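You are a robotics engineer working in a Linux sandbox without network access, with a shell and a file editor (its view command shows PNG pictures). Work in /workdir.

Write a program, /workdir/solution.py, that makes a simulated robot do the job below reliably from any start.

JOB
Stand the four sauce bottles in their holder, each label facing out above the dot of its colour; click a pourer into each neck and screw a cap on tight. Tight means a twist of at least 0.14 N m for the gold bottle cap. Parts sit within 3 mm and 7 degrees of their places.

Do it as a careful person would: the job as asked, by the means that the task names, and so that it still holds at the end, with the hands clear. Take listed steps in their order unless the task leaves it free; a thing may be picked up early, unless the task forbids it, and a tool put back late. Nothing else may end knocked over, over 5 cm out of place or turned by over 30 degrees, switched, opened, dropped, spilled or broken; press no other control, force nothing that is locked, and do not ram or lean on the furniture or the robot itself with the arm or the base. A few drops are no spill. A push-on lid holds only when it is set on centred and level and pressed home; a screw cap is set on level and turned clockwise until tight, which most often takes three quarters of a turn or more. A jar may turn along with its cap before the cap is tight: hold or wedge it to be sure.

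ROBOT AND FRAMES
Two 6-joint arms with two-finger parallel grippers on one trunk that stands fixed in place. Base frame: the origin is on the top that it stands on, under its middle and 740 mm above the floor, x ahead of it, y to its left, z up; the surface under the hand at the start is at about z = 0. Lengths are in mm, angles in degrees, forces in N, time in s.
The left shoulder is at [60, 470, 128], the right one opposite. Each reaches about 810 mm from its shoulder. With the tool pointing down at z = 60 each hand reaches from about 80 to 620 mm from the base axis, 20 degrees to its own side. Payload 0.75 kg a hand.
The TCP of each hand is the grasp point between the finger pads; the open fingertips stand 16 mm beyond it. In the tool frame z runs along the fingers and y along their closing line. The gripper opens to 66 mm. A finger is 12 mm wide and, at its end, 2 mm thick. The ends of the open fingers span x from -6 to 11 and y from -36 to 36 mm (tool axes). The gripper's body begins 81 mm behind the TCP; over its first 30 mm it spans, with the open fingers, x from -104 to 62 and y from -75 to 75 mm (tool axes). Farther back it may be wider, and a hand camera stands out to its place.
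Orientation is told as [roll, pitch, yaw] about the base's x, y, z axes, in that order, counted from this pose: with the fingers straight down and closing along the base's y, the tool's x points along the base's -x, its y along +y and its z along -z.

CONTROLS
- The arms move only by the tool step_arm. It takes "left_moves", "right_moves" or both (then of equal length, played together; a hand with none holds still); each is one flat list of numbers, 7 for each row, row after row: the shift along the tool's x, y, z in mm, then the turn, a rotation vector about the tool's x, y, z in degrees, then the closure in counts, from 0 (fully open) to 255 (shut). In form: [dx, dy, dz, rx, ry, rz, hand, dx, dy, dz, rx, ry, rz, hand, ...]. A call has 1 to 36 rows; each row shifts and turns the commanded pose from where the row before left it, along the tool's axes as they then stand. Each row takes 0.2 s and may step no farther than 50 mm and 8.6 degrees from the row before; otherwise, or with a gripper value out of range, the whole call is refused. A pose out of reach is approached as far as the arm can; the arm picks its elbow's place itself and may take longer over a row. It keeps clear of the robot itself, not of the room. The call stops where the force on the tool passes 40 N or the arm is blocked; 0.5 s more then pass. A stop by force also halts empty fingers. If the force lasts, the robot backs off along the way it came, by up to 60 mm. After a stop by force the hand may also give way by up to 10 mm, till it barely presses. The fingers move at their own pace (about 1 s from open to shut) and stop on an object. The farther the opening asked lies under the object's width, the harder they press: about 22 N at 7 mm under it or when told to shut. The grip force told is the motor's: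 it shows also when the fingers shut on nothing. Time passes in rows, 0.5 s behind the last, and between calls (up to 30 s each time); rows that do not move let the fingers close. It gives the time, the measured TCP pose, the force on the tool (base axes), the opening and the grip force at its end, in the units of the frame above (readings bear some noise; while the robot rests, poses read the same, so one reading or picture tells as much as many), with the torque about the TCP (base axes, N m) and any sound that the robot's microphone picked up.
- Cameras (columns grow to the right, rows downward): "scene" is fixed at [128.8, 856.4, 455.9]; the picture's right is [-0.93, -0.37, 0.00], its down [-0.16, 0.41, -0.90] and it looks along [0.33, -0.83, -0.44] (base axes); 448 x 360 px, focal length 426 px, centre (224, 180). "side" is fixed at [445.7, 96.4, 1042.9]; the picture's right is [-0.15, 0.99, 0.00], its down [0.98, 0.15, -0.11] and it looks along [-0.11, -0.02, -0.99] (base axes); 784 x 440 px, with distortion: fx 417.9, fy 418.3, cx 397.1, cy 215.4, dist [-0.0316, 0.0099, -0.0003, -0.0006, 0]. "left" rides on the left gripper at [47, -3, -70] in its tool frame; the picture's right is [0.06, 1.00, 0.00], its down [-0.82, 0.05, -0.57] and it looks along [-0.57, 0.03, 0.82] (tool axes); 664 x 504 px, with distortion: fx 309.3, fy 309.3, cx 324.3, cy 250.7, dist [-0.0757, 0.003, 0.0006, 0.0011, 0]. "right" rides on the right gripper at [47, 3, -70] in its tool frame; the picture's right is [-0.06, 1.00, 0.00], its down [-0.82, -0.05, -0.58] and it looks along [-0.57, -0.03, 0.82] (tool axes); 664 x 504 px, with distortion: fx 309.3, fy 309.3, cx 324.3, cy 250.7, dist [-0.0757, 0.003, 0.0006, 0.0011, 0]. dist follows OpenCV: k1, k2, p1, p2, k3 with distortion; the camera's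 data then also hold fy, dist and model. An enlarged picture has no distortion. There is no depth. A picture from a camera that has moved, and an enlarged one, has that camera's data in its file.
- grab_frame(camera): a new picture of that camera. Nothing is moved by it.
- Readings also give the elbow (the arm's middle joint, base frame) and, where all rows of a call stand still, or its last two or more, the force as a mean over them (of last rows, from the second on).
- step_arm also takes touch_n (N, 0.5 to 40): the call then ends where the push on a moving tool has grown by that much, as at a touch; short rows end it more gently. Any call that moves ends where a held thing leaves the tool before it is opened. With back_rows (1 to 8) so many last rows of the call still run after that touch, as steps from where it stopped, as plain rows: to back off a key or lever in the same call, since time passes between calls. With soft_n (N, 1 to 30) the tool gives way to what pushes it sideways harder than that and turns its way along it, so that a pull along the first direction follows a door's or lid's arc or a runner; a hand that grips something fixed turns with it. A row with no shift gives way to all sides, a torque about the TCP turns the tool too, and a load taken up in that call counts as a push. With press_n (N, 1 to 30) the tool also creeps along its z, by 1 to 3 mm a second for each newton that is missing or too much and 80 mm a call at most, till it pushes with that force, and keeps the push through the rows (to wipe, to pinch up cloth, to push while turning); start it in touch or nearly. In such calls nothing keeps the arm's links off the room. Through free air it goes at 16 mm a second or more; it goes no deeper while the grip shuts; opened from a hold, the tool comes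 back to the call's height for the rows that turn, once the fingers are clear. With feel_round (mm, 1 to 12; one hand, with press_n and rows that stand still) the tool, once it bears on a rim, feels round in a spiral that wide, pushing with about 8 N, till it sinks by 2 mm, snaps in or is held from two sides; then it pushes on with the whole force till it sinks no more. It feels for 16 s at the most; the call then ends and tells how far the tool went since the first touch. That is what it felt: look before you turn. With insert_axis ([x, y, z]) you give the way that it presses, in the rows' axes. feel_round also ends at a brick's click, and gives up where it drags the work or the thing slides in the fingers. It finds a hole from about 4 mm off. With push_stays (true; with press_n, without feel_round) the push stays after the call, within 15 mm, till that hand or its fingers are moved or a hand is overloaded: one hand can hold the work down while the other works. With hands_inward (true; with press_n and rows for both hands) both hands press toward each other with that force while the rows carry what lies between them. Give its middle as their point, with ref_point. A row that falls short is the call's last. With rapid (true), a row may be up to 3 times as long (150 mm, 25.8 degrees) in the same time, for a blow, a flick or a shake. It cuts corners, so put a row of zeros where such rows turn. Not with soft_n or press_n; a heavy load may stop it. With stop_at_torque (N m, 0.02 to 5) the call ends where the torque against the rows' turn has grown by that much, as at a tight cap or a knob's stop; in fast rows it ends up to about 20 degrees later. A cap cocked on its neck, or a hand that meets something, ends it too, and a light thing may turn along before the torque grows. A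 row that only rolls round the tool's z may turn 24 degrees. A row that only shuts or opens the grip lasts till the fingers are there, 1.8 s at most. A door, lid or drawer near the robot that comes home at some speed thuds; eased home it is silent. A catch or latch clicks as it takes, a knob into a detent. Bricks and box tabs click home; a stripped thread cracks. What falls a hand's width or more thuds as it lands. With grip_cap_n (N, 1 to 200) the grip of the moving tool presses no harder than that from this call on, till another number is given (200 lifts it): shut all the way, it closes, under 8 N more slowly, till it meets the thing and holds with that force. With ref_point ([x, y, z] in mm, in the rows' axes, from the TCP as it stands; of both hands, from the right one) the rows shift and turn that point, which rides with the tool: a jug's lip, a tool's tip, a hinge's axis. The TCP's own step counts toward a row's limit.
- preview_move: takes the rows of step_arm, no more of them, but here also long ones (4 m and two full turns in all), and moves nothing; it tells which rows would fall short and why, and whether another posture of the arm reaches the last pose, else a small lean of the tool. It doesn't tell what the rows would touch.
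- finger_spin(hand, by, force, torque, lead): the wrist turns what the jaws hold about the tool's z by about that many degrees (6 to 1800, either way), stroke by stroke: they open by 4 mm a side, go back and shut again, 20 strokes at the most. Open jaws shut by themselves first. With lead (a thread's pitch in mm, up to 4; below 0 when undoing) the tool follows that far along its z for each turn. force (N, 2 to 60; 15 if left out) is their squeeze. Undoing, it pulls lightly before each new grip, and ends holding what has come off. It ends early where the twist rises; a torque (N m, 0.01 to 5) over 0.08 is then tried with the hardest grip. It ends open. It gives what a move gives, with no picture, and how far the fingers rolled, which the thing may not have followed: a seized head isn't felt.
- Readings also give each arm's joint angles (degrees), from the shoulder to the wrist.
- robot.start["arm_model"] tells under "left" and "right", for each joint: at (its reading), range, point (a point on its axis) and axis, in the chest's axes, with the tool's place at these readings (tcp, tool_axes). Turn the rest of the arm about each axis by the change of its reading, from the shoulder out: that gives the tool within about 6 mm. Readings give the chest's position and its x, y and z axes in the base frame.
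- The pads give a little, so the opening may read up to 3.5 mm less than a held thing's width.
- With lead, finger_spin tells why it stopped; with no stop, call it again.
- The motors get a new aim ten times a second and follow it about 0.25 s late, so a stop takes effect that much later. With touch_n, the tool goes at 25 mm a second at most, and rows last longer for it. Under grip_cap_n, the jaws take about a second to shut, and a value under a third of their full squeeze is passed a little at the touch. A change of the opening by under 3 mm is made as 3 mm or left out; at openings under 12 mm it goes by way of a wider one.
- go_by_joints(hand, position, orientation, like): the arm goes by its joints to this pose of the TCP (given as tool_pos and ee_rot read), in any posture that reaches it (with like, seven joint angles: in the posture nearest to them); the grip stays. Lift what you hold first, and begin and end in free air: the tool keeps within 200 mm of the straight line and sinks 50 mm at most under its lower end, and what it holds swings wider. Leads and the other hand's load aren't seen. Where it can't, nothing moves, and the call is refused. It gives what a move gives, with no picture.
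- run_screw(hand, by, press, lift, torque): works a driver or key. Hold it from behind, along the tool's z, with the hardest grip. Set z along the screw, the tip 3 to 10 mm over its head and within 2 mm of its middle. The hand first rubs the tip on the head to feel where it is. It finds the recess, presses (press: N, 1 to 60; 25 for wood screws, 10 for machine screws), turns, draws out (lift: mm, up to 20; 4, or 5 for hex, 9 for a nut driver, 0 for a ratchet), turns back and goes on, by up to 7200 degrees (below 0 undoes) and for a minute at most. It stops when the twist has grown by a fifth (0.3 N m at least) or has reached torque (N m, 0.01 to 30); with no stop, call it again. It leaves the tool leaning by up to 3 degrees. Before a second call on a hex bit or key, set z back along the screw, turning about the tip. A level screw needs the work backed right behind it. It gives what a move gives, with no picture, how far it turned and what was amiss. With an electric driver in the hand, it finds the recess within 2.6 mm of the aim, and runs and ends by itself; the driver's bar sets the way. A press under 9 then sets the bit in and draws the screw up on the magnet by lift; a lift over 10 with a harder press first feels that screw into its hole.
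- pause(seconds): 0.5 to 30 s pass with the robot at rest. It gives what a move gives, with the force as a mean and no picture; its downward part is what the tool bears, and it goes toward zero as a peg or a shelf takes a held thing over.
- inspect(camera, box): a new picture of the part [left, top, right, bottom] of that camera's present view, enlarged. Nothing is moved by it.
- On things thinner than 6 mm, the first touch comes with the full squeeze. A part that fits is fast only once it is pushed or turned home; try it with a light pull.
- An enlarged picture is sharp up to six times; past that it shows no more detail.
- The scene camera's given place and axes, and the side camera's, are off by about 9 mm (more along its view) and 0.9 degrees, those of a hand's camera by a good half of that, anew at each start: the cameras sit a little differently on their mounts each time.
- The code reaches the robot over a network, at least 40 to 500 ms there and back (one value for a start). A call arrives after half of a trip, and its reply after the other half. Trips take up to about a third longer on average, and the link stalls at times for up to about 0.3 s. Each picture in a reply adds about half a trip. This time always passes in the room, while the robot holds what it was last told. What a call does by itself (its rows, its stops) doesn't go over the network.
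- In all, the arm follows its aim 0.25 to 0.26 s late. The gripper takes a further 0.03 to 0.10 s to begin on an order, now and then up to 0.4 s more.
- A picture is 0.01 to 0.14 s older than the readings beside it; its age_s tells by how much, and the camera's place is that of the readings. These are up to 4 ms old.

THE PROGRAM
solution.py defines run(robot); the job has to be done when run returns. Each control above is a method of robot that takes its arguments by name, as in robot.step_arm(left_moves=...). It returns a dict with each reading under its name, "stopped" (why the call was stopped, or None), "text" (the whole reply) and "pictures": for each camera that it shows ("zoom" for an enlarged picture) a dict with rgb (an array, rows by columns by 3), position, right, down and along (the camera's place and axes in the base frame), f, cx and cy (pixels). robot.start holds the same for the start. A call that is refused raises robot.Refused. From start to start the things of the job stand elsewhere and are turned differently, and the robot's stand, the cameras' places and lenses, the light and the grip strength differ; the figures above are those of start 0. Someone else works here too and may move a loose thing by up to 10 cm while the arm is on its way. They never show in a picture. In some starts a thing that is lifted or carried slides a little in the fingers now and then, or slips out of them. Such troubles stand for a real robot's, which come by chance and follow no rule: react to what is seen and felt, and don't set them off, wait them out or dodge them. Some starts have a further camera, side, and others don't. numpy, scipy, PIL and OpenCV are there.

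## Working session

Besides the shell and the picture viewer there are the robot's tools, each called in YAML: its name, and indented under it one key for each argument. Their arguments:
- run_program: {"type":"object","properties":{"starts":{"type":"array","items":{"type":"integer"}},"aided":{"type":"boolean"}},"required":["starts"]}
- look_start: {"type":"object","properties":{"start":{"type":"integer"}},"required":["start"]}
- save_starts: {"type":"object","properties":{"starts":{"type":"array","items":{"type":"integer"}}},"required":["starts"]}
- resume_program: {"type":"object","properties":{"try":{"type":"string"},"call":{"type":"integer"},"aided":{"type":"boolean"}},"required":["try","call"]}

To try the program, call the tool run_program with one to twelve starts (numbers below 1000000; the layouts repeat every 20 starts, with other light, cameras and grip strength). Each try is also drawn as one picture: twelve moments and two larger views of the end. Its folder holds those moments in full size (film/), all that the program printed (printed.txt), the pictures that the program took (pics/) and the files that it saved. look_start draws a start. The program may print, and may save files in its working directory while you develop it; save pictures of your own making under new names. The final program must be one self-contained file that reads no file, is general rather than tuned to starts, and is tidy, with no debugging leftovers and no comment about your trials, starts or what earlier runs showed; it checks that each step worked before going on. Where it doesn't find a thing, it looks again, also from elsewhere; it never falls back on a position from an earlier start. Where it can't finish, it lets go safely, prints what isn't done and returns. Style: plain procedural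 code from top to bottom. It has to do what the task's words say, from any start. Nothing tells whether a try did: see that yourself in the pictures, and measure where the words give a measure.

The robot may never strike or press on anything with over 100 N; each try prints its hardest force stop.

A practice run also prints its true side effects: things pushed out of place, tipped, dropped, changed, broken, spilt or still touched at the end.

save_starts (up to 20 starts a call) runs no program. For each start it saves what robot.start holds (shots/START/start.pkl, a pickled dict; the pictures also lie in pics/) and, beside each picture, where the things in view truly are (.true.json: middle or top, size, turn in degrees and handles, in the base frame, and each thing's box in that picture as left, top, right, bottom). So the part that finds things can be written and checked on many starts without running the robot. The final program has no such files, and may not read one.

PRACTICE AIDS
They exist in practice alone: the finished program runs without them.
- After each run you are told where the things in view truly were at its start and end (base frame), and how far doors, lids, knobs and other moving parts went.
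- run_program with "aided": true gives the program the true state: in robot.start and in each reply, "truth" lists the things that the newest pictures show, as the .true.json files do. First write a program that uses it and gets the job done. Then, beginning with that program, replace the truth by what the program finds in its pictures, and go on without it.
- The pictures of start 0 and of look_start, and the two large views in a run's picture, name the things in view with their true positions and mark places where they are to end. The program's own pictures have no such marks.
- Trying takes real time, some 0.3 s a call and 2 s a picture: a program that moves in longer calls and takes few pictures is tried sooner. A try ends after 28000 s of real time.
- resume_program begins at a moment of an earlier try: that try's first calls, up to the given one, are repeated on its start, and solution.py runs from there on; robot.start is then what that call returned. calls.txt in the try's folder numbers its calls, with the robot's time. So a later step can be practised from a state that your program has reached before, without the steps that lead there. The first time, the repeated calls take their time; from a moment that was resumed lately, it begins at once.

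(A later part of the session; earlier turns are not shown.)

```bash
cd /workdir && cat src/c_move.py src/d1_fit.py
```

```text
# ---------------------------------------------------------------- room

# Each kind is a stack of upright boxes: half length, half width, corner radius, top.
SHAPES = {'holder': [(155, 37, 0, 32)], 'bottle': [(21.5, 21.5, 3, 86), (16, 16, 16, 104)],
          'cap': [(16.5, 16.5, 16.5, 32)], 'pourer': [(13, 13, 13, 12), (7, 7, 7, 23)],
          'post': [(50, 50, 50, 900)], 'shoulder': [(85, 85, 85, 200)]}
LEAFLET_HALF, LEAFLET_TOP, LEAFLET_LEAN = 210., 265., 160.
HAND_BOXES = [((-22, 25), (-75, 75), (-104, -76)), ((25, 64), (-12, 12), (-94, -66)),
              ((-122, -20), (-25, 25), (-142, -94)), ((-40, 35), (-28, 28), (-235, -104))]
HAND_BODY = np.array([point for box in HAND_BOXES for point in
                      product(*(np.linspace(low, high, 2 + int((high - low) / 26)) for low, high in box))])
TRAVEL_HEIGHT = 165.


def make_thing(kind, p, yaw=0.):
    return Record(kind=kind, p=np.array(p, float), yaw=yaw, faces=np.zeros(4), tint=None)


def hand_points(opening):
    rise, across, out, side = np.array(list(product((0, 10, 22, 36, 50, 65, 82), (-1, 0, 1), (0, 1), (-1, 1)))).T
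    width = opening / 2 + np.where(out, 2 + np.minimum(.39 * rise, 26), .06 * rise)
    return np.vstack([HAND_BODY, np.column_stack([3 + across * np.minimum(5 + .28 * rise, 26), side * width, 16 - rise])])


def gap_to(thing, points):
    """How far each point is from a thing."""
    x, y, z = ((points - thing.p) @ about_z(thing.yaw)).T
    if thing.kind == 'leaflet':
        face = (z * LEAFLET_LEAN - x * LEAFLET_TOP) / np.hypot(LEAFLET_LEAN, LEAFLET_TOP)
        return np.max([abs(y) - LEAFLET_HALF, face, z - LEAFLET_TOP], 0) - 6
    gaps = []
    for half_x, half_y, radius, top in SHAPES[thing.kind]:
        dx, dy = abs(x) - half_x + radius, abs(y) - half_y + radius
        side = np.hypot(np.maximum(dx, 0), np.maximum(dy, 0)) + np.minimum(np.maximum(dx, dy), 0) - radius
        gaps.append(np.hypot(np.maximum(side, 0), np.maximum(z - top, 0)) + np.minimum(np.maximum(side, z - top), 0))
    return np.min(gaps, 0)


def room_for(points, things):
    return min(gap_to(thing, points).min() for thing in things)


def load_points(arm):
    """Points round the foot of what the hand holds, in the tool's axes."""
    if arm.load is None:
        return np.zeros((0, 3))
    half_x, half_y = SHAPES[arm.load.kind][0][:2]
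    return arm.grip.p + np.array(list(product((-half_x, 0, half_x), (-half_y, 0, half_y), (0,)))) @ arm.grip.R.T


def room_along(job, arm, path, opening, spare=()):
    """The least gap between the hand with its load and anything not spared, over a list of readings."""
    shape = np.vstack([hand_points(opening), load_points(arm)])
    points = np.vstack([p + shape @ R.T for p, R in (tool_pose(arm, q) for q in path)])
    others = [thing for thing in job.things if not any(thing is other for other in (arm.load, *spare))]
    return room_for(points, others)


# ---------------------------------------------------------------- moving

# How far each joint's command stays ahead of its reading after a move down or up its range,
# and how that grows with each metre that the wrist is out from the shoulder.
LAG = np.array([[-.12, -.3, -.75, -.2, -.17, -.2], [.12, .55, .05, .2, .17, .2]]) * DEG
LAG_BY_REACH = np.array([[0, -4.4, 0, 0, 0, 0], [0, -1.7, 0, 0, 0, 0]]) * DEG
LAG_RANGE = np.array([.1, .9, .5, .1, .2, .1]) * DEG
FAST, SLOW = 40., 10.


def closure(opening):
    return float(np.clip(255 * (1 - opening / 66), 0, 255))


def step(arm, rows, **options):
    moves = [float(value) for row in rows for value in (*row, closure(arm.opening))]
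    reply = take_readings(arm, arm.robot.step_arm(**{arm.name + '_moves': moves}, **options))
    if reply['stopped'] or 'press_n' in options or any('out of reach' in key for key in reply):
        arm.command = None
    return reply


def set_opening(arm, opening):
    arm.opening = opening
    return step(arm, np.zeros((2, 6)))


def subdivide(path, limit):
    """The same way through joint space in steps of limited size."""
    result = [path[0]]
    for a, b in zip(path, path[1:]):
        result += list(np.linspace(a, b, 2 + int(abs(b - a).max() / limit))[1:])
    return np.array(result)


def rows_through(arm, commands, speed):
    """Rows that lead through these joint commands, starting and ending gently."""
    commands = subdivide(commands, 2 * DEG)

    def rows_between(angles):
        poses = [forward(arm, q) for q in angles]
        return np.array([[*R.T @ (p2 - p), *turn_vector(R.T @ R2) / DEG] for (p, R), (p2, R2) in zip(poses, poses[1:])])

    fine = rows_between(commands)
    cost = np.maximum(np.linalg.norm(fine[:, :3], axis=1) / speed, np.linalg.norm(fine[:, 3:], axis=1) / min(8, speed / 2))
    cost = np.r_[0, np.cumsum(cost + 1e-6)]
    shares = np.r_[.5, np.ones(int(np.ceil(max(cost[-1] - 1, 0)))), .5]
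    marks = np.r_[0, np.cumsum(shares)] * cost[-1] / shares.sum()
    return rows_between(np.column_stack([np.interp(marks, cost, joint) for joint in commands.T]))


def lags(arm, q):
    reach = UPPER_ARM[0] * np.cos(q[1]) + UPPER_ARM[2] * np.sin(q[1]) + FOREARM * np.sin(q[1] + q[2])
    return LAG + LAG_BY_REACH * reach / 1000 + arm.extra_lag


def play(arm, commands, speed):
    """Send a list of joint commands that begins with the present one."""
    rows = np.vstack([rows_through(arm, commands, speed), np.zeros((1 + (speed < FAST), 6))])
    arm.command = None if arm.command is None else commands[-1]
    for first in range(0, len(rows), 36):
        reply = step(arm, rows[first:first + 36])
        if reply['stopped']:
            raise Trouble(f'the {arm.name} arm was stopped: {reply["stopped"]}')


def present_command(arm):
    return arm.q + lags(arm, arm.q).mean(0) if arm.command is None else arm.command


def follow(arm, path, speed=FAST, free=True):
    """Lead the arm through a list of readings, each joint's command running ahead by its lag.

    A move in free air also tells how large the lags really are.
    """
    commands, last, run = [present_command(arm)], arm.q, np.zeros(6)
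    for q in path:
        move = np.where(abs(q - last) > .02 * DEG, q - last, 0)
        commands.append(q + np.where(move == 0, commands[-1] - last, np.choose(move > 0, lags(arm, q))))
        commands[-1][2] = max(commands[-1][2], STRAIGHT + 16.5 * DEG)
        last, run = q, np.where(run * move < 0, 0, run) + move
    play(arm, commands, speed)
    if free and speed < FAST and arm.command is not None and last[2] > 42 * DEG:
        driven = np.array([run < -DEG, run > DEG])
        arm.extra_lag = np.clip(arm.extra_lag + .5 * driven * (last - arm.q), -LAG_RANGE, LAG_RANGE)


def find_command(arm):
    """After a stop or a press the arm's aim is unknown; a move by joints in free air sets it anew."""
    if arm.command is None:
        command = np.clip(present_command(arm), JOINT_LOW - DEG, JOINT_HIGH + DEG)
        p, R = forward(arm, command)
        angles = Rotation.from_matrix(R @ READ_AXES).as_euler('xyz', degrees=True)
        like = np.insert(command * [-arm.side, 1, 1, -arm.side, 1, -arm.side] / DEG, 2, 0)
        take_readings(arm, arm.robot.go_by_joints(hand=arm.name, position=p.tolist(), orientation=angles.tolist(),
                                                  like=like.tolist()))
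        arm.command = command


def joints_leaning(arm, p, R, most):
    """Readings for a pose, leaning the fingers outward by up to most where it is too far."""
    axis = np.cross(unit((p - arm.shoulder) * [1, 1, 0]), UP)
    for lean in np.arange(0, most + 1e-6, DEG):
        q = joints_for(arm, p, turn(axis * lean) @ R)
        if q is not None:
            return q
    return None


def straight(arm, start, end, R, most=0.):
    """Readings along a straight line, or None if part of it is out of reach."""
    path = [joints_leaning(arm, p, R, most) for p in np.linspace(start, end, 2 + int(np.linalg.norm(end - start) / 15))]
    return None if any(q is None for q in path) else path


def rise(job, arm):
    """Go straight up till the fingers and their load clear everything on the table."""
    p, R = tool_pose(arm)
    lowest = (p + np.vstack([hand_points(66), load_points(arm)]) @ R.T)[:, 2].min()
    if lowest < TRAVEL_HEIGHT - 15:
        axis, path = np.cross(unit((p - arm.shoulder) * [1, 1, 0]), UP), []
        for height in np.linspace(0, TRAVEL_HEIGHT - lowest, 2 + int((TRAVEL_HEIGHT - lowest) / 15))[1:]:
            for lean in np.arange(30) * DEG:
                q = inverse(arm, p + UP * height - arm.foot_error, turn(axis * lean) @ R) - arm.joint_errors
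                if q[2] > min(JOINT_LOW[2], arm.q[2]):
                    break
            path.append(q)
        follow(arm, path, FAST / 2)
    find_command(arm)


def travel(job, arm, path):
    """Go high up to the start of a list of readings, past the leaflet if need be, and then along it."""
    rise(job, arm)

    def drawn_in(q):
        return np.r_[q[0], -8 * DEG, 82 * DEG, 0, 100 * DEG, q[5]]

    here, there = arm.q, path[0]
    ways = [[there], [drawn_in((here + there) / 2), there], [drawn_in(here), drawn_in(there), there]]
    rooms = [min(room_along(job, arm, subdivide([here] + way, 4 * DEG), 66), 20) for way in ways]
    way = ways[int(np.argmax(np.array(rooms) - [0, 2, 4]))]
    follow(arm, list(subdivide([here] + way, 10 * DEG)[1:]) + list(path[1:]))


def park(job, arm):
    goal = joints_for(arm, arm.shoulder + [270, 10 * arm.side, 172], downward(np.pi))
    if abs(goal - arm.q)[:3].max() > 8 * DEG:
        travel(job, arm, [goal])


def move_to(arm, p, R, speed=SLOW, free=True):
    path = straight(arm, tool_pose(arm)[0], p, R, 28 * DEG)
    if path is None:
        raise Trouble(f'a place is out of the {arm.name} arm\'s reach')
    follow(arm, path[1:], speed, free)


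def trim(arm, point, target, sideways, upward):
    """Bring a point that rides with the tool to a target, within these tolerances.

    The shoulder sticks too much for small turns, so the lighter joints make them.
    """
    def place(q):
        p, R = tool_pose(arm, q)
        return p + R @ point

    for _ in range(5):
        miss = target - place(arm.q)
        if np.hypot(*miss[:2]) < sideways and abs(miss[2]) < upward or np.linalg.norm(miss) > 14:
            break
        slopes = np.array([place(arm.q + change) - place(arm.q) for change in np.eye(6) * 1e-3]).T * 1e3
        used = [0 if abs(miss @ unit(slopes[:, 0])) > 2.5 else 3, 4] + [2] * int(abs(miss[2]) > upward)
        turns, command = np.zeros(6), present_command(arm)
        turns[used] = np.linalg.solve(slopes[:len(used), used], miss[:len(used)])
        way = np.sign(turns) * (abs(turns) * np.linalg.norm(slopes, axis=0) > .6 * sideways)
        lead = way * (arm.q + np.choose(way > 0, lags(arm, arm.q)) - command)
        play(arm, [command, command + way * (abs(turns) + np.clip(lead, 0, DEG))], SLOW)
    return target - place(arm.q)


# ---------------------------------------------------------------- looking

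ALL_ROUND = np.arange(0, 360, 15) * DEG
CLEAR_RAY = np.array([-np.sin(11 * DEG), 0, np.cos(11 * DEG)])


def snap(arm):
    return make_view(arm, arm.robot.grab_frame(camera=arm.name)['pictures'][arm.name])


def hide_fingers(view, opening=66.):
    """A copy of the view with the fingers blanked out."""
    p, R = tool_pose(view.arm, view.q)
    fingers, rgb = hand_points(opening)[len(HAND_BODY):], view.rgb.copy()
    fingers = fingers[(p + fingers @ R.T - view.p) @ view.R[:, 2] > 8]
    for side in (-1, 1):
        pixels = project(view, p + fingers[fingers[:, 1] * side > 0] @ R.T)
        corners = np.vstack([pixels + rim for rim in product((-5, 5), repeat=2)]).astype('i4')
        cv2.fillConvexPoly(rgb, cv2.convexHull(corners), (np.nan,) * 3)
    return Record(**{**vars(view), 'rgb': rgb})


def snap_enlarged(arm, target, radius):
    """An enlarged picture of what lies within radius of a point."""
    given = arm.robot.start['pictures'][arm.name]
    whole = Record(arm=arm, q=arm.q, f=given['f'], centre=np.array([given['cx'], given['cy']]), dist=np.zeros(5))
    place_view(whole)
    size = np.array(given['rgb'].shape[1::-1])
    half = size / size[1] * np.clip(1.2 * radius * whole.f / ((target - whole.p) @ whole.R[:, 2]), 42, size[1] / 2)
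    middle = np.clip(project(whole, target), half, size - half)
    reply = arm.robot.inspect(camera=arm.name, box=[int(edge) for edge in np.r_[middle - half, middle + half]])
    return make_view(arm, reply['pictures']['zoom'])


def make_way(job, arm):
    """Park the other arm."""
    park(job, job.arms[arm is job.arms[0]])


def in_sight(job, eye, points, spare):
    """Whether nothing on the table stands between an eye and these points."""
    rays = (points + (eye - points) * np.linspace(0, 1, 50)[:, None, None] ** 2).reshape(-1, 3)
    return room_for(rays, [thing for thing in job.things if thing is not spare]) > 1


def look_sideways(job, target, radius, worth):
    """Take an enlarged picture of a place from the side, from wherever worth(eye) is greatest."""
    options = []
    for arm, yaw, distance in product(job.arms, ALL_ROUND, (150, 220, 320, 440)):
        eye = np.r_[(target + heading(yaw) * distance)[:2], TRAVEL_HEIGHT + 100]
        q = joints_for(arm, eye - downward(yaw) @ arm.mount[0], downward(yaw))
        if q is not None and apart(eye, arm.shoulder) > 170:
            options.append((worth(eye), abs(q - arm.q)[[0, 1, 5]] @ [.06, .03, .02], arm, q))
    for value, _, arm, q in sorted(options, key=lambda option: option[1] - option[0]):
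        if value > 0 and room_along(job, arm, [q], 66) > 25:
            make_way(job, arm)
            arm.opening = 66.
            travel(job, arm, [q])
            return snap_enlarged(arm, target, radius)
    return None


def viewpoint(job, arm, target, eye, yaws):
    """Readings that put the camera at eye with the target clear of the fingers, for the first yaw that works."""
    for yaw in yaws:
        R = swing(downward(yaw) @ CLEAR_RAY, unit(target - eye)) @ downward(yaw)
        q = joints_for(arm, eye - R @ arm.mount[0], R)
        if q is not None and q[4] > 35 * DEG and room_along(job, arm, [q], 66) > 25:
            return q
    return None


def look_down(job, arm, target, distance, yaws, aside=0., slant=0.):
    """Take a picture of a place from above, or from nearer the shoulder where that is out of reach."""
    toward = unit((arm.shoulder - target) * [1, 1, 0])
    inward = heading(-arm.side * JOINT_HIGH[0] + arm.side * np.pi / 2)
    for slope, shift in sorted(product(np.arange(slant, 1.7, .1), np.arange(0, 1, .2)), key=sum):
        eye = target + distance * unit(UP + toward * slope + np.cross(UP, toward) * aside + inward * shift)
        eye = target + (eye - target) * max(1, (TRAVEL_HEIGHT + 90 - target[2]) / (eye - target)[2])
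        q = viewpoint(job, arm, target, eye, yaws)
        if q is not None:
            make_way(job, arm)
            arm.opening = 66.
            travel(job, arm, [q])
            return snap(arm)
    return None


def scan(job, aside=0.):
    """Pictures of the whole table, taken with both hands."""
    places = ((130, 330), (130, 80), (340, 80), (560, 80), (560, 380), (340, 380))
    views = [look_down(job, arm, np.array([x, y * arm.side, 0.]), 400, [np.pi + aside], aside, .35 * (x > 500))
             for arm in job.arms for x, y in places]
    return [view for view in views if view]


def survey(job):
    """Look the table over and calibrate both arms on the holder; gives the pictures."""
    for arm in job.arms:
        find_command(arm)
    views = scan(job)
    fits = [fit for view in views for fit in spot_holder([view])]
    if not fits:
        raise Trouble('the holder was not found')
    rough = max(fits, key=lambda fit: fit.count)
    place, across = np.median([fit.p for fit in fits], 0) * [1, 1, 0], bearing(rough.R[:, 1])
    for arm in job.arms[::-1]:
        own = across + np.pi * (heading(across) @ (place - arm.shoulder) > 0)
        for distance, aside, slant, twist in ((270, -.45, 0, 0), (260, 0, .6, 0), (270, .45, 0, 0), (270, 0, 0, np.pi)):
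            view = look_down(job, arm, place, distance, own + twist + np.array([0, .4, -.4, .8, -.8]), aside, slant)
            if view:
                views.append(view)
                fits += spot_holder([view])
    fingers = [spot_fingers(arm, [view for view in views if view.arm is arm]) for arm in job.arms]
    place, yaw = adjust_arms(job.arms, fits, fingers)
    for view in views:
        place_view(view)
    job.holder = make_thing('holder', place, yaw)
    job.things.append(job.holder)
    return views


# ---------------------------------------------------------------- close looks

def contour(half, power, count):
    """Points round a circle (power 2) or a rounded square, with their outward directions."""
    angles = (np.arange(count) + .5) * 2 * np.pi / count
    rays = np.column_stack([np.cos(angles), np.sin(angles), 0 * angles])
    points = rays * half / (abs(rays) ** power).sum(1, keepdims=True) ** (1 / power)
    return points, unit(np.sign(rays) * abs(rays) ** (power - 1))


def circle(radius, height, count, look, eye=UP, least=-2., most=2.):
    """A level circle, or the part of it whose outward direction faces an eye by between least and most."""
    points, out = contour(radius, 2, count)
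    facing = out @ unit(eye * [1, 1, 0])
    keep = (facing > least) & (facing < most)
    return points[keep] + UP * height, np.cross(UP, out[keep]), look


def paler(inner, outer):
    return inner[..., 2] - outer[..., 2]


def deeper(inner, outer):
    return outer[..., 2] - inner[..., 2]


def yellower(inner, outer):
    return tints(outer)[1] - tints(inner)[1]


def shinier(inner, outer):
    return np.maximum(inner[..., 0] - outer[..., 0], yellower(inner, outer) / 2)


def dimmer(inner, outer):
    return np.log(outer[..., 1] / inner[..., 1])


def unlike(inner, outer):
    ratio = np.log(inner / outer)
    return np.linalg.norm(ratio - .9 * ratio.mean(-1, keepdims=True), axis=-1) * 1.5


PALE, DEEP, YELLOW, SHINY, DIM, UNLIKE = ((contrast, is_anything, is_anything) for contrast
                                          in (paler, deeper, yellower, shinier, dimmer, unlike))


def neck_outline(eye):
    return [circle(12.85, 104, 40, PALE), circle(9.45, 103, 30, DEEP), circle(16.15, 89.8, 40, PALE, eye, .1)]


def pourer_outline(eye):
    return [circle(13, 10.6, 36, PALE), circle(3.3, 23, 20, DEEP)]


def cap_outline(eye):
    return [circle(15.7, 32, 48, SHINY), circle(16.2, 0, 40, YELLOW, eye, 20 / (1 + np.hypot(*eye[:2])))]


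def held_neck_outline(eye):
    return neck_outline(eye) + [circle(16.15, 85.9, 40, PALE, eye, .4)]


def held_pourer_outline(eye):
    return [circle(13, 8.8, 56, UNLIKE, eye, .15), circle(3.38, 23, 28, DIM)]


def held_cap_outline(eye):
    return [circle(15.7, 31.7, 48, YELLOW, eye, most=-.2), circle(15.8, 31.7, 32, SHINY, eye, 0),
            circle(16.3, 0, 48, YELLOW, eye, .3)]


OUTLINES = {'bottle': neck_outline, 'pourer': pourer_outline, 'cap': cap_outline}
HELD_OUTLINES = {'bottle': held_neck_outline, 'pourer': held_pourer_outline, 'cap': held_cap_outline}
# How well an outline has to match to prove a part, and to follow one that is known to be there.
CLEAR_MATCH = {'bottle': .3, 'pourer': .7, 'cap': .55}
LEAST_MATCH = {'bottle': .24, 'pourer': .4, 'cap': .42}


def shows(view, points):
    return np.isfinite(sample(view.rgb, project(view, np.atleast_2d(points))[None])).all()


def shrunk(view, p):
    """The view scaled down, if need be, to three pixels for a mm at p."""
    factor = 3 * np.linalg.norm(p - view.p) / view.f[0]
    if factor > .8:
        return view
    rgb = cv2.resize(view.rgb, None, fx=factor, fy=factor, interpolation=cv2.INTER_AREA)
    return Record(**{**vars(view), 'rgb': rgb, 'f': view.f * factor, 'centre': (view.centre + .5) * factor - .5})


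def match(view, outline, places, R):
    """How well an outline lies on the view's edges at each of these places, from 0 to 1."""
    middle, scores = places.mean(0), []
    for points, tangents, (contrast, inside, outside) in outline(R.T @ (view.p - middle)):
        if len(points):
            normal = edge_frames(view, middle + points @ R.T, tangents @ R.T)[2]
            pixels = project(view, places[:, None] + points @ R.T)
            inner, outer = sample(view.rgb, pixels - 1.5 * normal), sample(view.rgb, pixels + 1.5 * normal)
            scores.append(np.clip(contrast(inner, outer) / .25, -.5, 1) * inside(inner) * outside(outer))
    return np.nan_to_num(np.hstack(scores)).mean(1)


def seek_outline(view, outline, p, R, reach, spread):
    """Seek an outline within reach of a pose, along the pose's axes, and fit it there."""
    step = max(1., np.linalg.norm(view.p - p) / 260)
    places = p + np.array(list(product(*(np.arange(-(size // step), size // step + 1) * step for size in reach)))) @ R.T
    fit = fit_outline(view, outline, places[match(view, outline, places, R).argmax()], R, spread, (3, 2, 2))
    if fit:
        fit.score = match(view, outline, fit.p[None], fit.R)[0]
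    return fit


def seek_part(view, kind, p, reach, rise=0.):
    """The fit of an upright part within reach of a place and within rise of its height, or None."""
    view = shrunk(view, p + UP * SHAPES[kind][-1][3])
    fit = seek_outline(view, OUTLINES[kind], p, np.eye(3), (reach, reach, rise * (rise > 3)), [3, 3, rise, 0, 0, 0])
    return fit if fit and fit.score > LEAST_MATCH[kind] else None


def seek_held(view, kind, pivot, R, foot, reach):
    """The fit of a held part that may have slid by up to reach or swung about the closing line, or None.

    R has its z along the part and its y along the closing line; foot is told in these axes from the pivot.
    """
    def outline(eye):
        return [(foot + points, tangents, look) for points, tangents, look in HELD_OUTLINES[kind](eye - foot)]

    top = pivot + R @ (foot + UP * SHAPES[kind][-1][3])
    if unit(view.p - top) @ R[:, 2] < .25 or not shows(view, top):
        return None
    view = shrunk(view, top)
    best = seek_outline(view, outline, pivot, R, (4, 1, reach), [3, .7, 3, 0, .003, 0])
    least = max(best.score + .15 if best else 0, .55)
    for tilt in np.r_[-9:0, 1:10] * 4 * DEG if least < .78 else ():
        fit = seek_outline(view, outline, pivot, R @ about_y(tilt), (5, 0, reach), [3, .7, 3, 0, .03, 0])
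        if fit and fit.score > least:
            best, least = fit, fit.score
    return best if best and best.score > .4 else None


def bottle_yaw(views, p):
    """The yaw of a bottle but for quarter turns: the direction that most edges round its neck take."""
    x, y = stencil(64, .5)
    yaws, counts = np.arange(180) * .5 * DEG, np.zeros(180)
    for view in views:
        plan = np.log(sample(view.rgb, project(view, p + np.dstack([x, y, 72 + 0 * x]))))
        slope_x, slope_y = np.nan_to_num(np.gradient(cv2.GaussianBlur(plan, (0, 0), 1.2), axis=(0, 1)))
        eye, keep, angle = view.p - p, np.hypot(x, y) < 30, np.arctan2(slope_y, slope_x)
        for height, radius in ((88, 16.5), (96, 15), (104, 14)):
            scale = (eye[2] - 72) / (eye[2] - height)
            keep &= np.hypot(x - eye[0] * (1 - scale), y - eye[1] * (1 - scale)) > radius * scale
        level = abs(np.cos(angle - np.arctan2(y - eye[1], x - eye[0])[..., None])) > .12
        weight = np.minimum(np.hypot(slope_x, slope_y), .08) ** 2 * keep[..., None] * level
        counts += np.bincount(np.round(angle / yaws[1]).astype(int).ravel() % 180, weight.ravel(), 180)
    return yaws[(np.exp(20 * np.cos(4 * (yaws[:, None] - yaws))) @ counts).argmax()]
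```

```bash
cd /workdir && cat src/d2_see.py src/e_plan.py
```

```text
# ---------------------------------------------------------------- finding the parts

def spot_leaflet(views):
    """The leaflet tent, by the white front of its footprint."""
    plan, best = votes(views, 2, is_white) - votes(views, 2, is_table), (.6, None, None)
    for yaw in np.arange(-45, 46, 1.5) * DEG:
        x, y = stencil(85, CELL, yaw)
        inner, outer = ((x > -rim) & (x < 100) & (abs(y) < LEAFLET_HALF + rim) for rim in (0, 18))
        score = stands_out(plan, inner & ((x < 18) | (abs(y) > LEAFLET_HALF - 18)), outer & ~inner)
        if score.max() > best[0]:
            best = score.max(), GRID.reshape(-1, 3)[score.argmax()], yaw
    return [] if best[1] is None else [make_thing('leaflet', *best[1:])]


def confirm_part(views, kind, p):
    """The part that stands near p, if one of the steepest views shows its outline."""
    top = p + UP * SHAPES[kind][-1][3]
    views = sorted((view for view in views if shows(view, top)), key=lambda view: apart(view.p, p))[:3]
    fits = [fit for fit in (seek_part(view, kind, p, 15) for view in views) if fit and fit.score > CLEAR_MATCH[kind]]
    if not fits:
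        return None
    fit = max(fits, key=lambda fit: fit.score - apart(fit.view.p, p) / 1000)
    part = make_thing(kind, fit.p, bottle_yaw(views, fit.p) if kind == 'bottle' else 0.)
    part.score = fit.score
    return part


def spot_parts(views, known):
    """The bottles, caps and pourers that stand clear of the known things, the likeliest first.

    A part is where no view sees through to the table and many views show its colour.
    """
    def solid(*heights):
        return np.min([np.clip(1 - votes(views, height, is_table) / .5, 0, 1) for height in heights], 0)

    radius = np.hypot(*stencil(16, CELL))
    plans = {'bottle': (solid(25, 50, 75), 17, 33, 45),
             'cap': (np.minimum(votes(views, 12, is_gold), votes(views, 26, is_gold)) * solid(16), 13, 22, 30),
             'pourer': (votes(views, 11, is_white) * solid(11), 11, 17, 24)}
    found = []
    for kind, (plan, core, near, far) in plans.items():
        score = stands_out(plan, radius < core, (radius > near) & (radius < far))
        peaks = (score >= cv2.dilate(score, (radius < near).astype('u1'))) & (score > .2)
        for value, p in sorted(zip(score[peaks], GRID[peaks]), key=lambda peak: -peak[0]):
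            part = room_for(p[None] + 5 * UP, known + found) > core * .6 and confirm_part(views, kind, p)
            if part and room_for(part.p[None] + 5 * UP, known + found) > core * .6:
                part.score *= value
                found.append(part)
    return sorted(found, key=lambda part: -part.score)


# ---------------------------------------------------------------- colours and labels

COLOURS = ('brown', 'red', 'yellow', 'blue')
# Red and blue tint of each colour: for the sauce against the table, for the dot against the wood.
SAUCE_TINTS = np.array([[.45, -.05], [1.1, .15], [.35, -1.35], [.15, .5]])
DOT_TINTS = np.array([[.04, .16], [.7, .4], [-.05, -.8], [-.5, .9]])


def sharpness(job, eye, point, out, spare):
    """How well an upright face at this point shows from an eye, in pixels for each mm of its height."""
    return 309 * max((eye - point) @ out, 0) / np.sum((eye - point) ** 2) * in_sight(job, eye, point[None], spare)


def read_dots(job, views):
    """Turn the holder's yaw so that its dots are on its -y side, and give each slot its colour."""
    holder, R = job.holder, about_z(job.holder.yaw)
    patch = np.array(list(product((-3, 0, 3, -20, -17, 17, 20), (0,), (-2, 0, 2)))) @ R.T
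    seen = np.full((2, 4, 3), np.nan)
    for (face, side), k in product(enumerate((-1, 1)), range(4)):
        dot = holder.p + R @ [-side * POCKETS[k], side * HOLDER_HALF[1], 16]

        def worth(eye):
            return sharpness(job, eye, dot, R[:, 1] * side, holder)

        def quality(view):
            return worth(view.p) * view.f[0] / 309 * shows(view, dot + patch)

        if max(map(quality, views)) < .2 and not (face and np.nanmax(abs(seen[0]), initial=0) > .5):
            views = views + [view for view in [look_sideways(job, dot, 110, worth)] if view]
        view = max(views, key=quality)
        if quality(view) > .12:
            colours = np.log(sample(view.rgb, project(view, dot + patch)[None])[0])
            seen[face, k] = np.median(colours[:9], 0) - np.median(colours[9:], 0)
    face = np.nansum(np.linalg.norm(seen, axis=2) - .2, 1).argmax()
    dots = seen[face][:, ::2] - seen[face][:, 1:2]
    order = min(permutations(range(4)), key=lambda order: np.nansum((dots - DOT_TINTS[list(order)]) ** 2))
    holder.yaw += np.pi * face
    job.slots = [Record(x=x, colour=colour, parts={}, done=[]) for x, colour in zip(POCKETS, order)]


def bottle_faces(bottle):
    """The middle and the outward direction of each face, beginning with its -y side."""
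    return [(bottle.p + out * 21.5 + UP * 53, out) for out in (heading(bottle.yaw + k * np.pi / 2) for k in (-1, 0, 1, 2))]


def weigh_faces(job, view, bottle):
    """Add to each face what this view tells for its bearing the label: lines of print, or none."""
    down, across = stencil(50, .5)
    for k, (middle, out) in enumerate(bottle_faces(bottle)):
        if sharpness(job, view.p, middle, out, bottle) > .2:
            face = sample(view.rgb, project(view, middle - UP * down[..., None] + np.cross(UP, out) * across[..., None]))
            fine, coarse = (cv2.GaussianBlur(face[:, 32:69, 1].mean(1), (1, 0), 0, sigmaY=size).ravel() for size in (1.5, 4))
            bottle.faces[k] += np.nan_to_num(np.clip(np.log10(np.std((fine - coarse)[12:-8]) / .018), -.6, .6))


def sauce_tint(view, p):
    """The red and blue tint of the most colourful part of a bottle."""
    across = unit(np.cross(UP, view.p - p))
    points = p + np.array([across * side + UP * height for side, height in product(range(-14, 15, 2), range(20, 72, 2))])
    tint = np.column_stack(tints(sample(view.rgb, project(view, points)[None])[0]))
    strength = np.linalg.norm(tint, axis=1)
    return np.median(tint[strength >= np.nanpercentile(strength, 75)], 0)


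def label_is_known(bottle):
    return np.diff(np.sort(bottle.faces))[-1] > .3


def read_label(job, bottle):
    """Look at a bottle from the side till it is clear which face bears the label, as far as it can be seen there.

    The bottle's yaw is then turned to put the label on its -y side.
    """
    eyes, misses = [], 0

    def worth(eye):
        shown = [sharpness(job, eye, middle, out, bottle) for (middle, out), weight
                 in zip(bottle_faces(bottle), bottle.faces) if weight > bottle.faces.max() - .2]
        return sum(min(value, .5) for value in shown if value > .25) * all(apart(eye, old) > 70 for old in eyes)

    while not label_is_known(bottle) and len(eyes) < 5:
        view = look_sideways(job, bottle.p + UP * 55, 68, worth)
        if view is None:
            break
        eyes.append(view.p)
        fit = seek_part(view, 'bottle', bottle.p, 14)
        misses += fit is None
        if misses == 2:
            raise Lost('a bottle is not where it was')
        if fit:
            bottle.p, bottle.tint = fit.p, sauce_tint(view, fit.p)
            bottle.yaw += wrap(bottle_yaw([view], fit.p) - bottle.yaw, np.pi / 2)
            weigh_faces(job, view, bottle)
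    face = bottle.faces.argmax()
    bottle.yaw, bottle.faces = bottle.yaw + face * np.pi / 2, np.roll(bottle.faces, -face)


# ---------------------------------------------------------------- planning grips

# For each kind: the fingertips' height above its foot, its place along the tool's x, its width there,
# the opening to come down with, and how far above the grip the first and the last look are taken.
HOLDS = {'bottle': Record(height=50, ahead=3., width=43, opening=57, far=110, near=62),
         'cap': Record(height=13, ahead=1., width=32, opening=52, far=110, near=32),
         'pourer': Record(height=14, ahead=2.5, width=12.5, opening=34, far=110, near=28),
         'holder': Record(height=16, ahead=3., width=29.4, opening=46, far=130, near=40)}
LEANS = np.array(sorted(range(-49, 50, 7), key=abs)) * DEG
# The height of each part's foot when it is in its place.
SEATS = {'bottle': POCKET_FLOOR, 'pourer': 105., 'cap': 100.}
UPRIGHT_REACH = 550.


def make_grip(kind, lean=0., quarter=0, along=0.):
    """A way to hold a thing, told as the pose of its foot in the tool's axes."""
    hold, R = HOLDS[kind], downward(quarter * np.pi / 2, lean)
    return Record(p=[hold.ahead, 0, 11] - R.T @ [along, 0, hold.height * (1 + abs(np.sin(lean)) / 5) + 5], R=R.T)


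def hand_pose(grip, p, yaw):
    """Where the tool is when the thing that it holds stands at p, turned by yaw."""
    R = about_z(yaw) @ grip.R.T
    return p - R @ grip.p, R


def way_down(arm, grip, p, yaw, back=0.):
    """Readings from travelling height down to back short of a grip, or None if that is out of reach."""
    at, R = hand_pose(grip, p, yaw)
    if joints_for(arm, at, R) is None:
        return None
    end = at - R[:, 2] * back
    lowest = (end + np.vstack([hand_points(66), load_points(arm)]) @ R.T)[:, 2].min()
    return straight(arm, end + UP * max(TRAVEL_HEIGHT - lowest, 1), end, R, 28 * DEG)


def rate_grip(job, arm, kind, grip, p, yaw, spare):
    """What it costs to have the hand at this grip; infinite if it cannot be there."""
    at, R = hand_pose(grip, p, yaw)
    q, hold = joints_for(arm, at, R), HOLDS[kind]
    if q is None or abs(q[5]) > JOINT_HIGH[5] - 8 * DEG or joints_for(arm, at + UP * 25, R) is None:
        return np.inf
    ways = way_down(arm, grip, p, yaw), way_down(arm, grip, p, yaw, hold.far)
    if ways[0] is None or ways[1] is None:
        return np.inf
    approach = subdivide([ways[1][-1], q], 3 * DEG)
    room = min(room_along(job, arm, [*ways[0], *approach], hold.opening, spare), room_along(job, arm, ways[1], 66, spare),
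               (at + HAND_BODY @ R.T)[:, 2].min() - 10)
    limits = np.minimum(q - JOINT_LOW, JOINT_HIGH - q)[[0, 2, 4]].min()
    failures = sum(abs(q - old).max() < 20 * DEG for old in arm.failed)
    return np.inf if room < 1 else 60 / min(room, 30) + abs(q[5]) / 2 + 6 / (1 + limits / DEG) + 2 * failures


def best_yaw(job, arm, kind, grip, p, spare):
    return min((rate_grip(job, arm, kind, grip, p, yaw, spare), yaw) for yaw in ALL_ROUND)


def ways_to_pick(job, arm, thing, lean):
    """The ways for an arm to take a thing with this lean, the cheapest first."""
    if apart(thing.p, arm.shoulder) > 610 + WRIST_TO_TCP * abs(np.sin(lean)):
        return []
    quarters, yaws = (range(4), [thing.yaw]) if thing.kind == 'bottle' else ([0], ALL_ROUND)
    ways = [Record(arm=arm, thing=thing, grip=make_grip(thing.kind, lean, quarter), yaw=yaw)
            for quarter, yaw in product(quarters, yaws)]
    for way in ways:
        way.cost = rate_grip(job, arm, thing.kind, way.grip, thing.p, way.yaw, [thing])
    return sorted((way for way in ways if way.cost < np.inf), key=lambda way: way.cost)


def slack(arm, points):
    """How far places lie inside the part of the table over which the arm can point straight down."""
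    x, y = np.moveaxis((points - arm.shoulder - arm.foot_error)[..., :2], -1, 0)
    distance, waist = np.hypot(x, y), abs(np.arctan2(y, x) - arm.joint_errors[0])
    return np.min([UPRIGHT_REACH - distance, (JOINT_HIGH[0] - waist) * distance, distance - 190], 0)


def slot_place(job, slot, kind):
    return job.holder.p + heading(job.holder.yaw) * slot.x + UP * SEATS[kind]


def arms_for(job, slot):
    """The arms that can work at a slot, leaving out one that is at full stretch if the other is not."""
    slacks = np.array([slack(arm, slot_place(job, slot, 'cap')) for arm in job.arms])
    return [arm for arm, own in zip(job.arms, slacks) if own >= min(slacks.max(), 20)]


def plan_direct(job, thing, slot):
    """The cheapest way to take a part from straight above and bring it to a slot, or None."""
    ways = [way for arm in arms_for(job, slot) for way in ways_to_pick(job, arm, thing, 0.)]
    if thing.kind == 'bottle':
        for way in ways:
            way.cost += rate_grip(job, way.arm, 'bottle', way.grip, slot_place(job, slot, 'bottle'), job.holder.yaw, [thing]) / 3
    return min((way for way in ways if way.cost < np.inf), key=lambda way: way.cost, default=None)


def free_spots(job, thing, takers):
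    """Clear places on the table for a thing, in reach of one of the takers, and how far from ideal each is."""
    spots = GRID[::5, ::5].reshape(-1, 3)
    gaps = np.min([gap_to(other, spots + UP * 10) for other in job.things if other is not thing], 0)
    slacks = np.max([slack(taker, spots) for taker in takers], 0)
    keep = (gaps > 42) & (slacks > 0) & (spots[:, 0] > 130) & (spots[:, 0] < 500) & (abs(spots[:, 1]) < 420)
    return spots[keep], (2 * np.maximum(75 - gaps, 0) + np.maximum(25 - slacks, 0))[keep]


def plan_spot(job, arm, thing, grip, spots, flaws):
    """The best of these spots to set a thing down on with this grip, and its yaw there; or None."""
    distances = np.linalg.norm((spots - arm.shoulder)[:, :2], axis=1)
    span = 580 + WRIST_TO_TCP * np.hypot(*grip.R[2, :2])
    flaws = flaws + np.maximum(distances - span + 60, 0) + np.linalg.norm(spots - thing.p, axis=1) / 10
    order = [k for k in np.argsort(flaws) if distances[k] < span and abs(bearing(spots[k] - arm.shoulder)) < 72 * DEG]
    for k in order[:60:4]:
        cost, yaw = best_yaw(job, arm, thing.kind, grip, spots[k], [thing])
        if cost < 9:
            return spots[k], yaw
    return None


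def plan_relay(job, thing, takers):
    """A way to take a thing, and a spot and yaw to set it down at for one of the takers."""
    spots, flaws = free_spots(job, thing, takers)
    elsewhere = np.linalg.norm(spots - thing.p, axis=1) > 35
    ways = [(way.cost + 7 * abs(lean), way) for lean, arm in product(LEANS, job.arms)
            for way in ways_to_pick(job, arm, thing, lean)[:1]]
    for _, way in sorted(ways, key=lambda item: item[0]):
        found = plan_spot(job, way.arm, thing, way.grip, spots[elsewhere], flaws[elsewhere])
        if found:
            return way, *found
    return None


def plan_holder(job):
    """Where the holder should stand so that a hand can turn over each slot, as near as may be to where it is.

    Gives the holder at a few points of its way there, or nothing if it may stay.
    """
    holder = job.holder
    moves = np.array(list(product(np.arange(-140, 141, 5), np.arange(-140, 141, 5), np.arange(-45, 46, 3) * DEG)))
    along = np.column_stack([np.cos(holder.yaw + moves[:, 2]), np.sin(holder.yaw + moves[:, 2]), 0 * moves[:, 2]])
    slots = (holder.p + moves * [1, 1, 0])[:, None] + along[:, None] * np.array(POCKETS)[:, None]
    fixed = [thing for thing in job.things if thing.kind in ('post', 'leaflet')]
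    slacks = np.min([np.max([slack(arm, slots) for arm in job.arms], 0)]
                    + [gap_to(thing, slots.reshape(-1, 3) + UP * height).reshape(-1, 4) - need
                       for thing in fixed for height, need in ((20, 35), (215, 100))], (0, 2))
    size = np.hypot(np.hypot(*moves.T[:2]) / 45, moves[:, 2] / (27 * DEG))
    if slacks[size.argmin()] > 7:
        return []
    costs = size + 2 * np.maximum(size - 1, 0) + np.maximum(22 - slacks, 0) / 15 + 100 * (slacks < 12)
    best = (np.inf,)
    for k in np.argsort(costs)[:400]:
        way = [make_thing('holder', holder.p + moves[k] * [share, share, 0], holder.yaw + moves[k, 2] * share)
               for share in (.2, .4, .6, .8, 1)]
        best = min(best, (costs[k] + .4 * len(in_the_way(job, way)), k, way))
    return best[2]


def in_the_way(job, way):
    """The loose parts that the holder would brush on its way."""
    return [thing for thing in job.things if thing.kind in SEATS
            and room_for(thing.p[None] + 10 * UP, way) < SHAPES[thing.kind][0][0] * 1.3 + 4
            and room_for(thing.p[None] + 10 * UP, way) < gap_to(job.holder, thing.p[None] + 10 * UP)[0] - 1]


def plan_holder_grip(job, goal):
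    """A way to take the holder by a wall between two pockets and carry it to its goal, or None."""
    ways = []
    for arm, lean, quarter, along in product(job.arms, LEANS[:7], (1, 3), (0, -74, 74)):
        grip = make_grip('holder', lean, quarter, along)
        cost = sum(rate_grip(job, arm, 'holder', grip, at.p, at.yaw, [job.holder]) for at in (job.holder, goal))
        rolls = [inverse(arm, *hand_pose(grip, at.p, at.yaw))[5] for at in (job.holder, goal)]
        if cost < np.inf and abs(rolls[0] - rolls[1]) < np.pi:
            ways.append(Record(arm=arm, thing=job.holder, grip=grip, yaw=job.holder.yaw, cost=cost + abs(lean) * 20 + abs(along) / 30))
    return min(ways, key=lambda way: way.cost, default=None)
```

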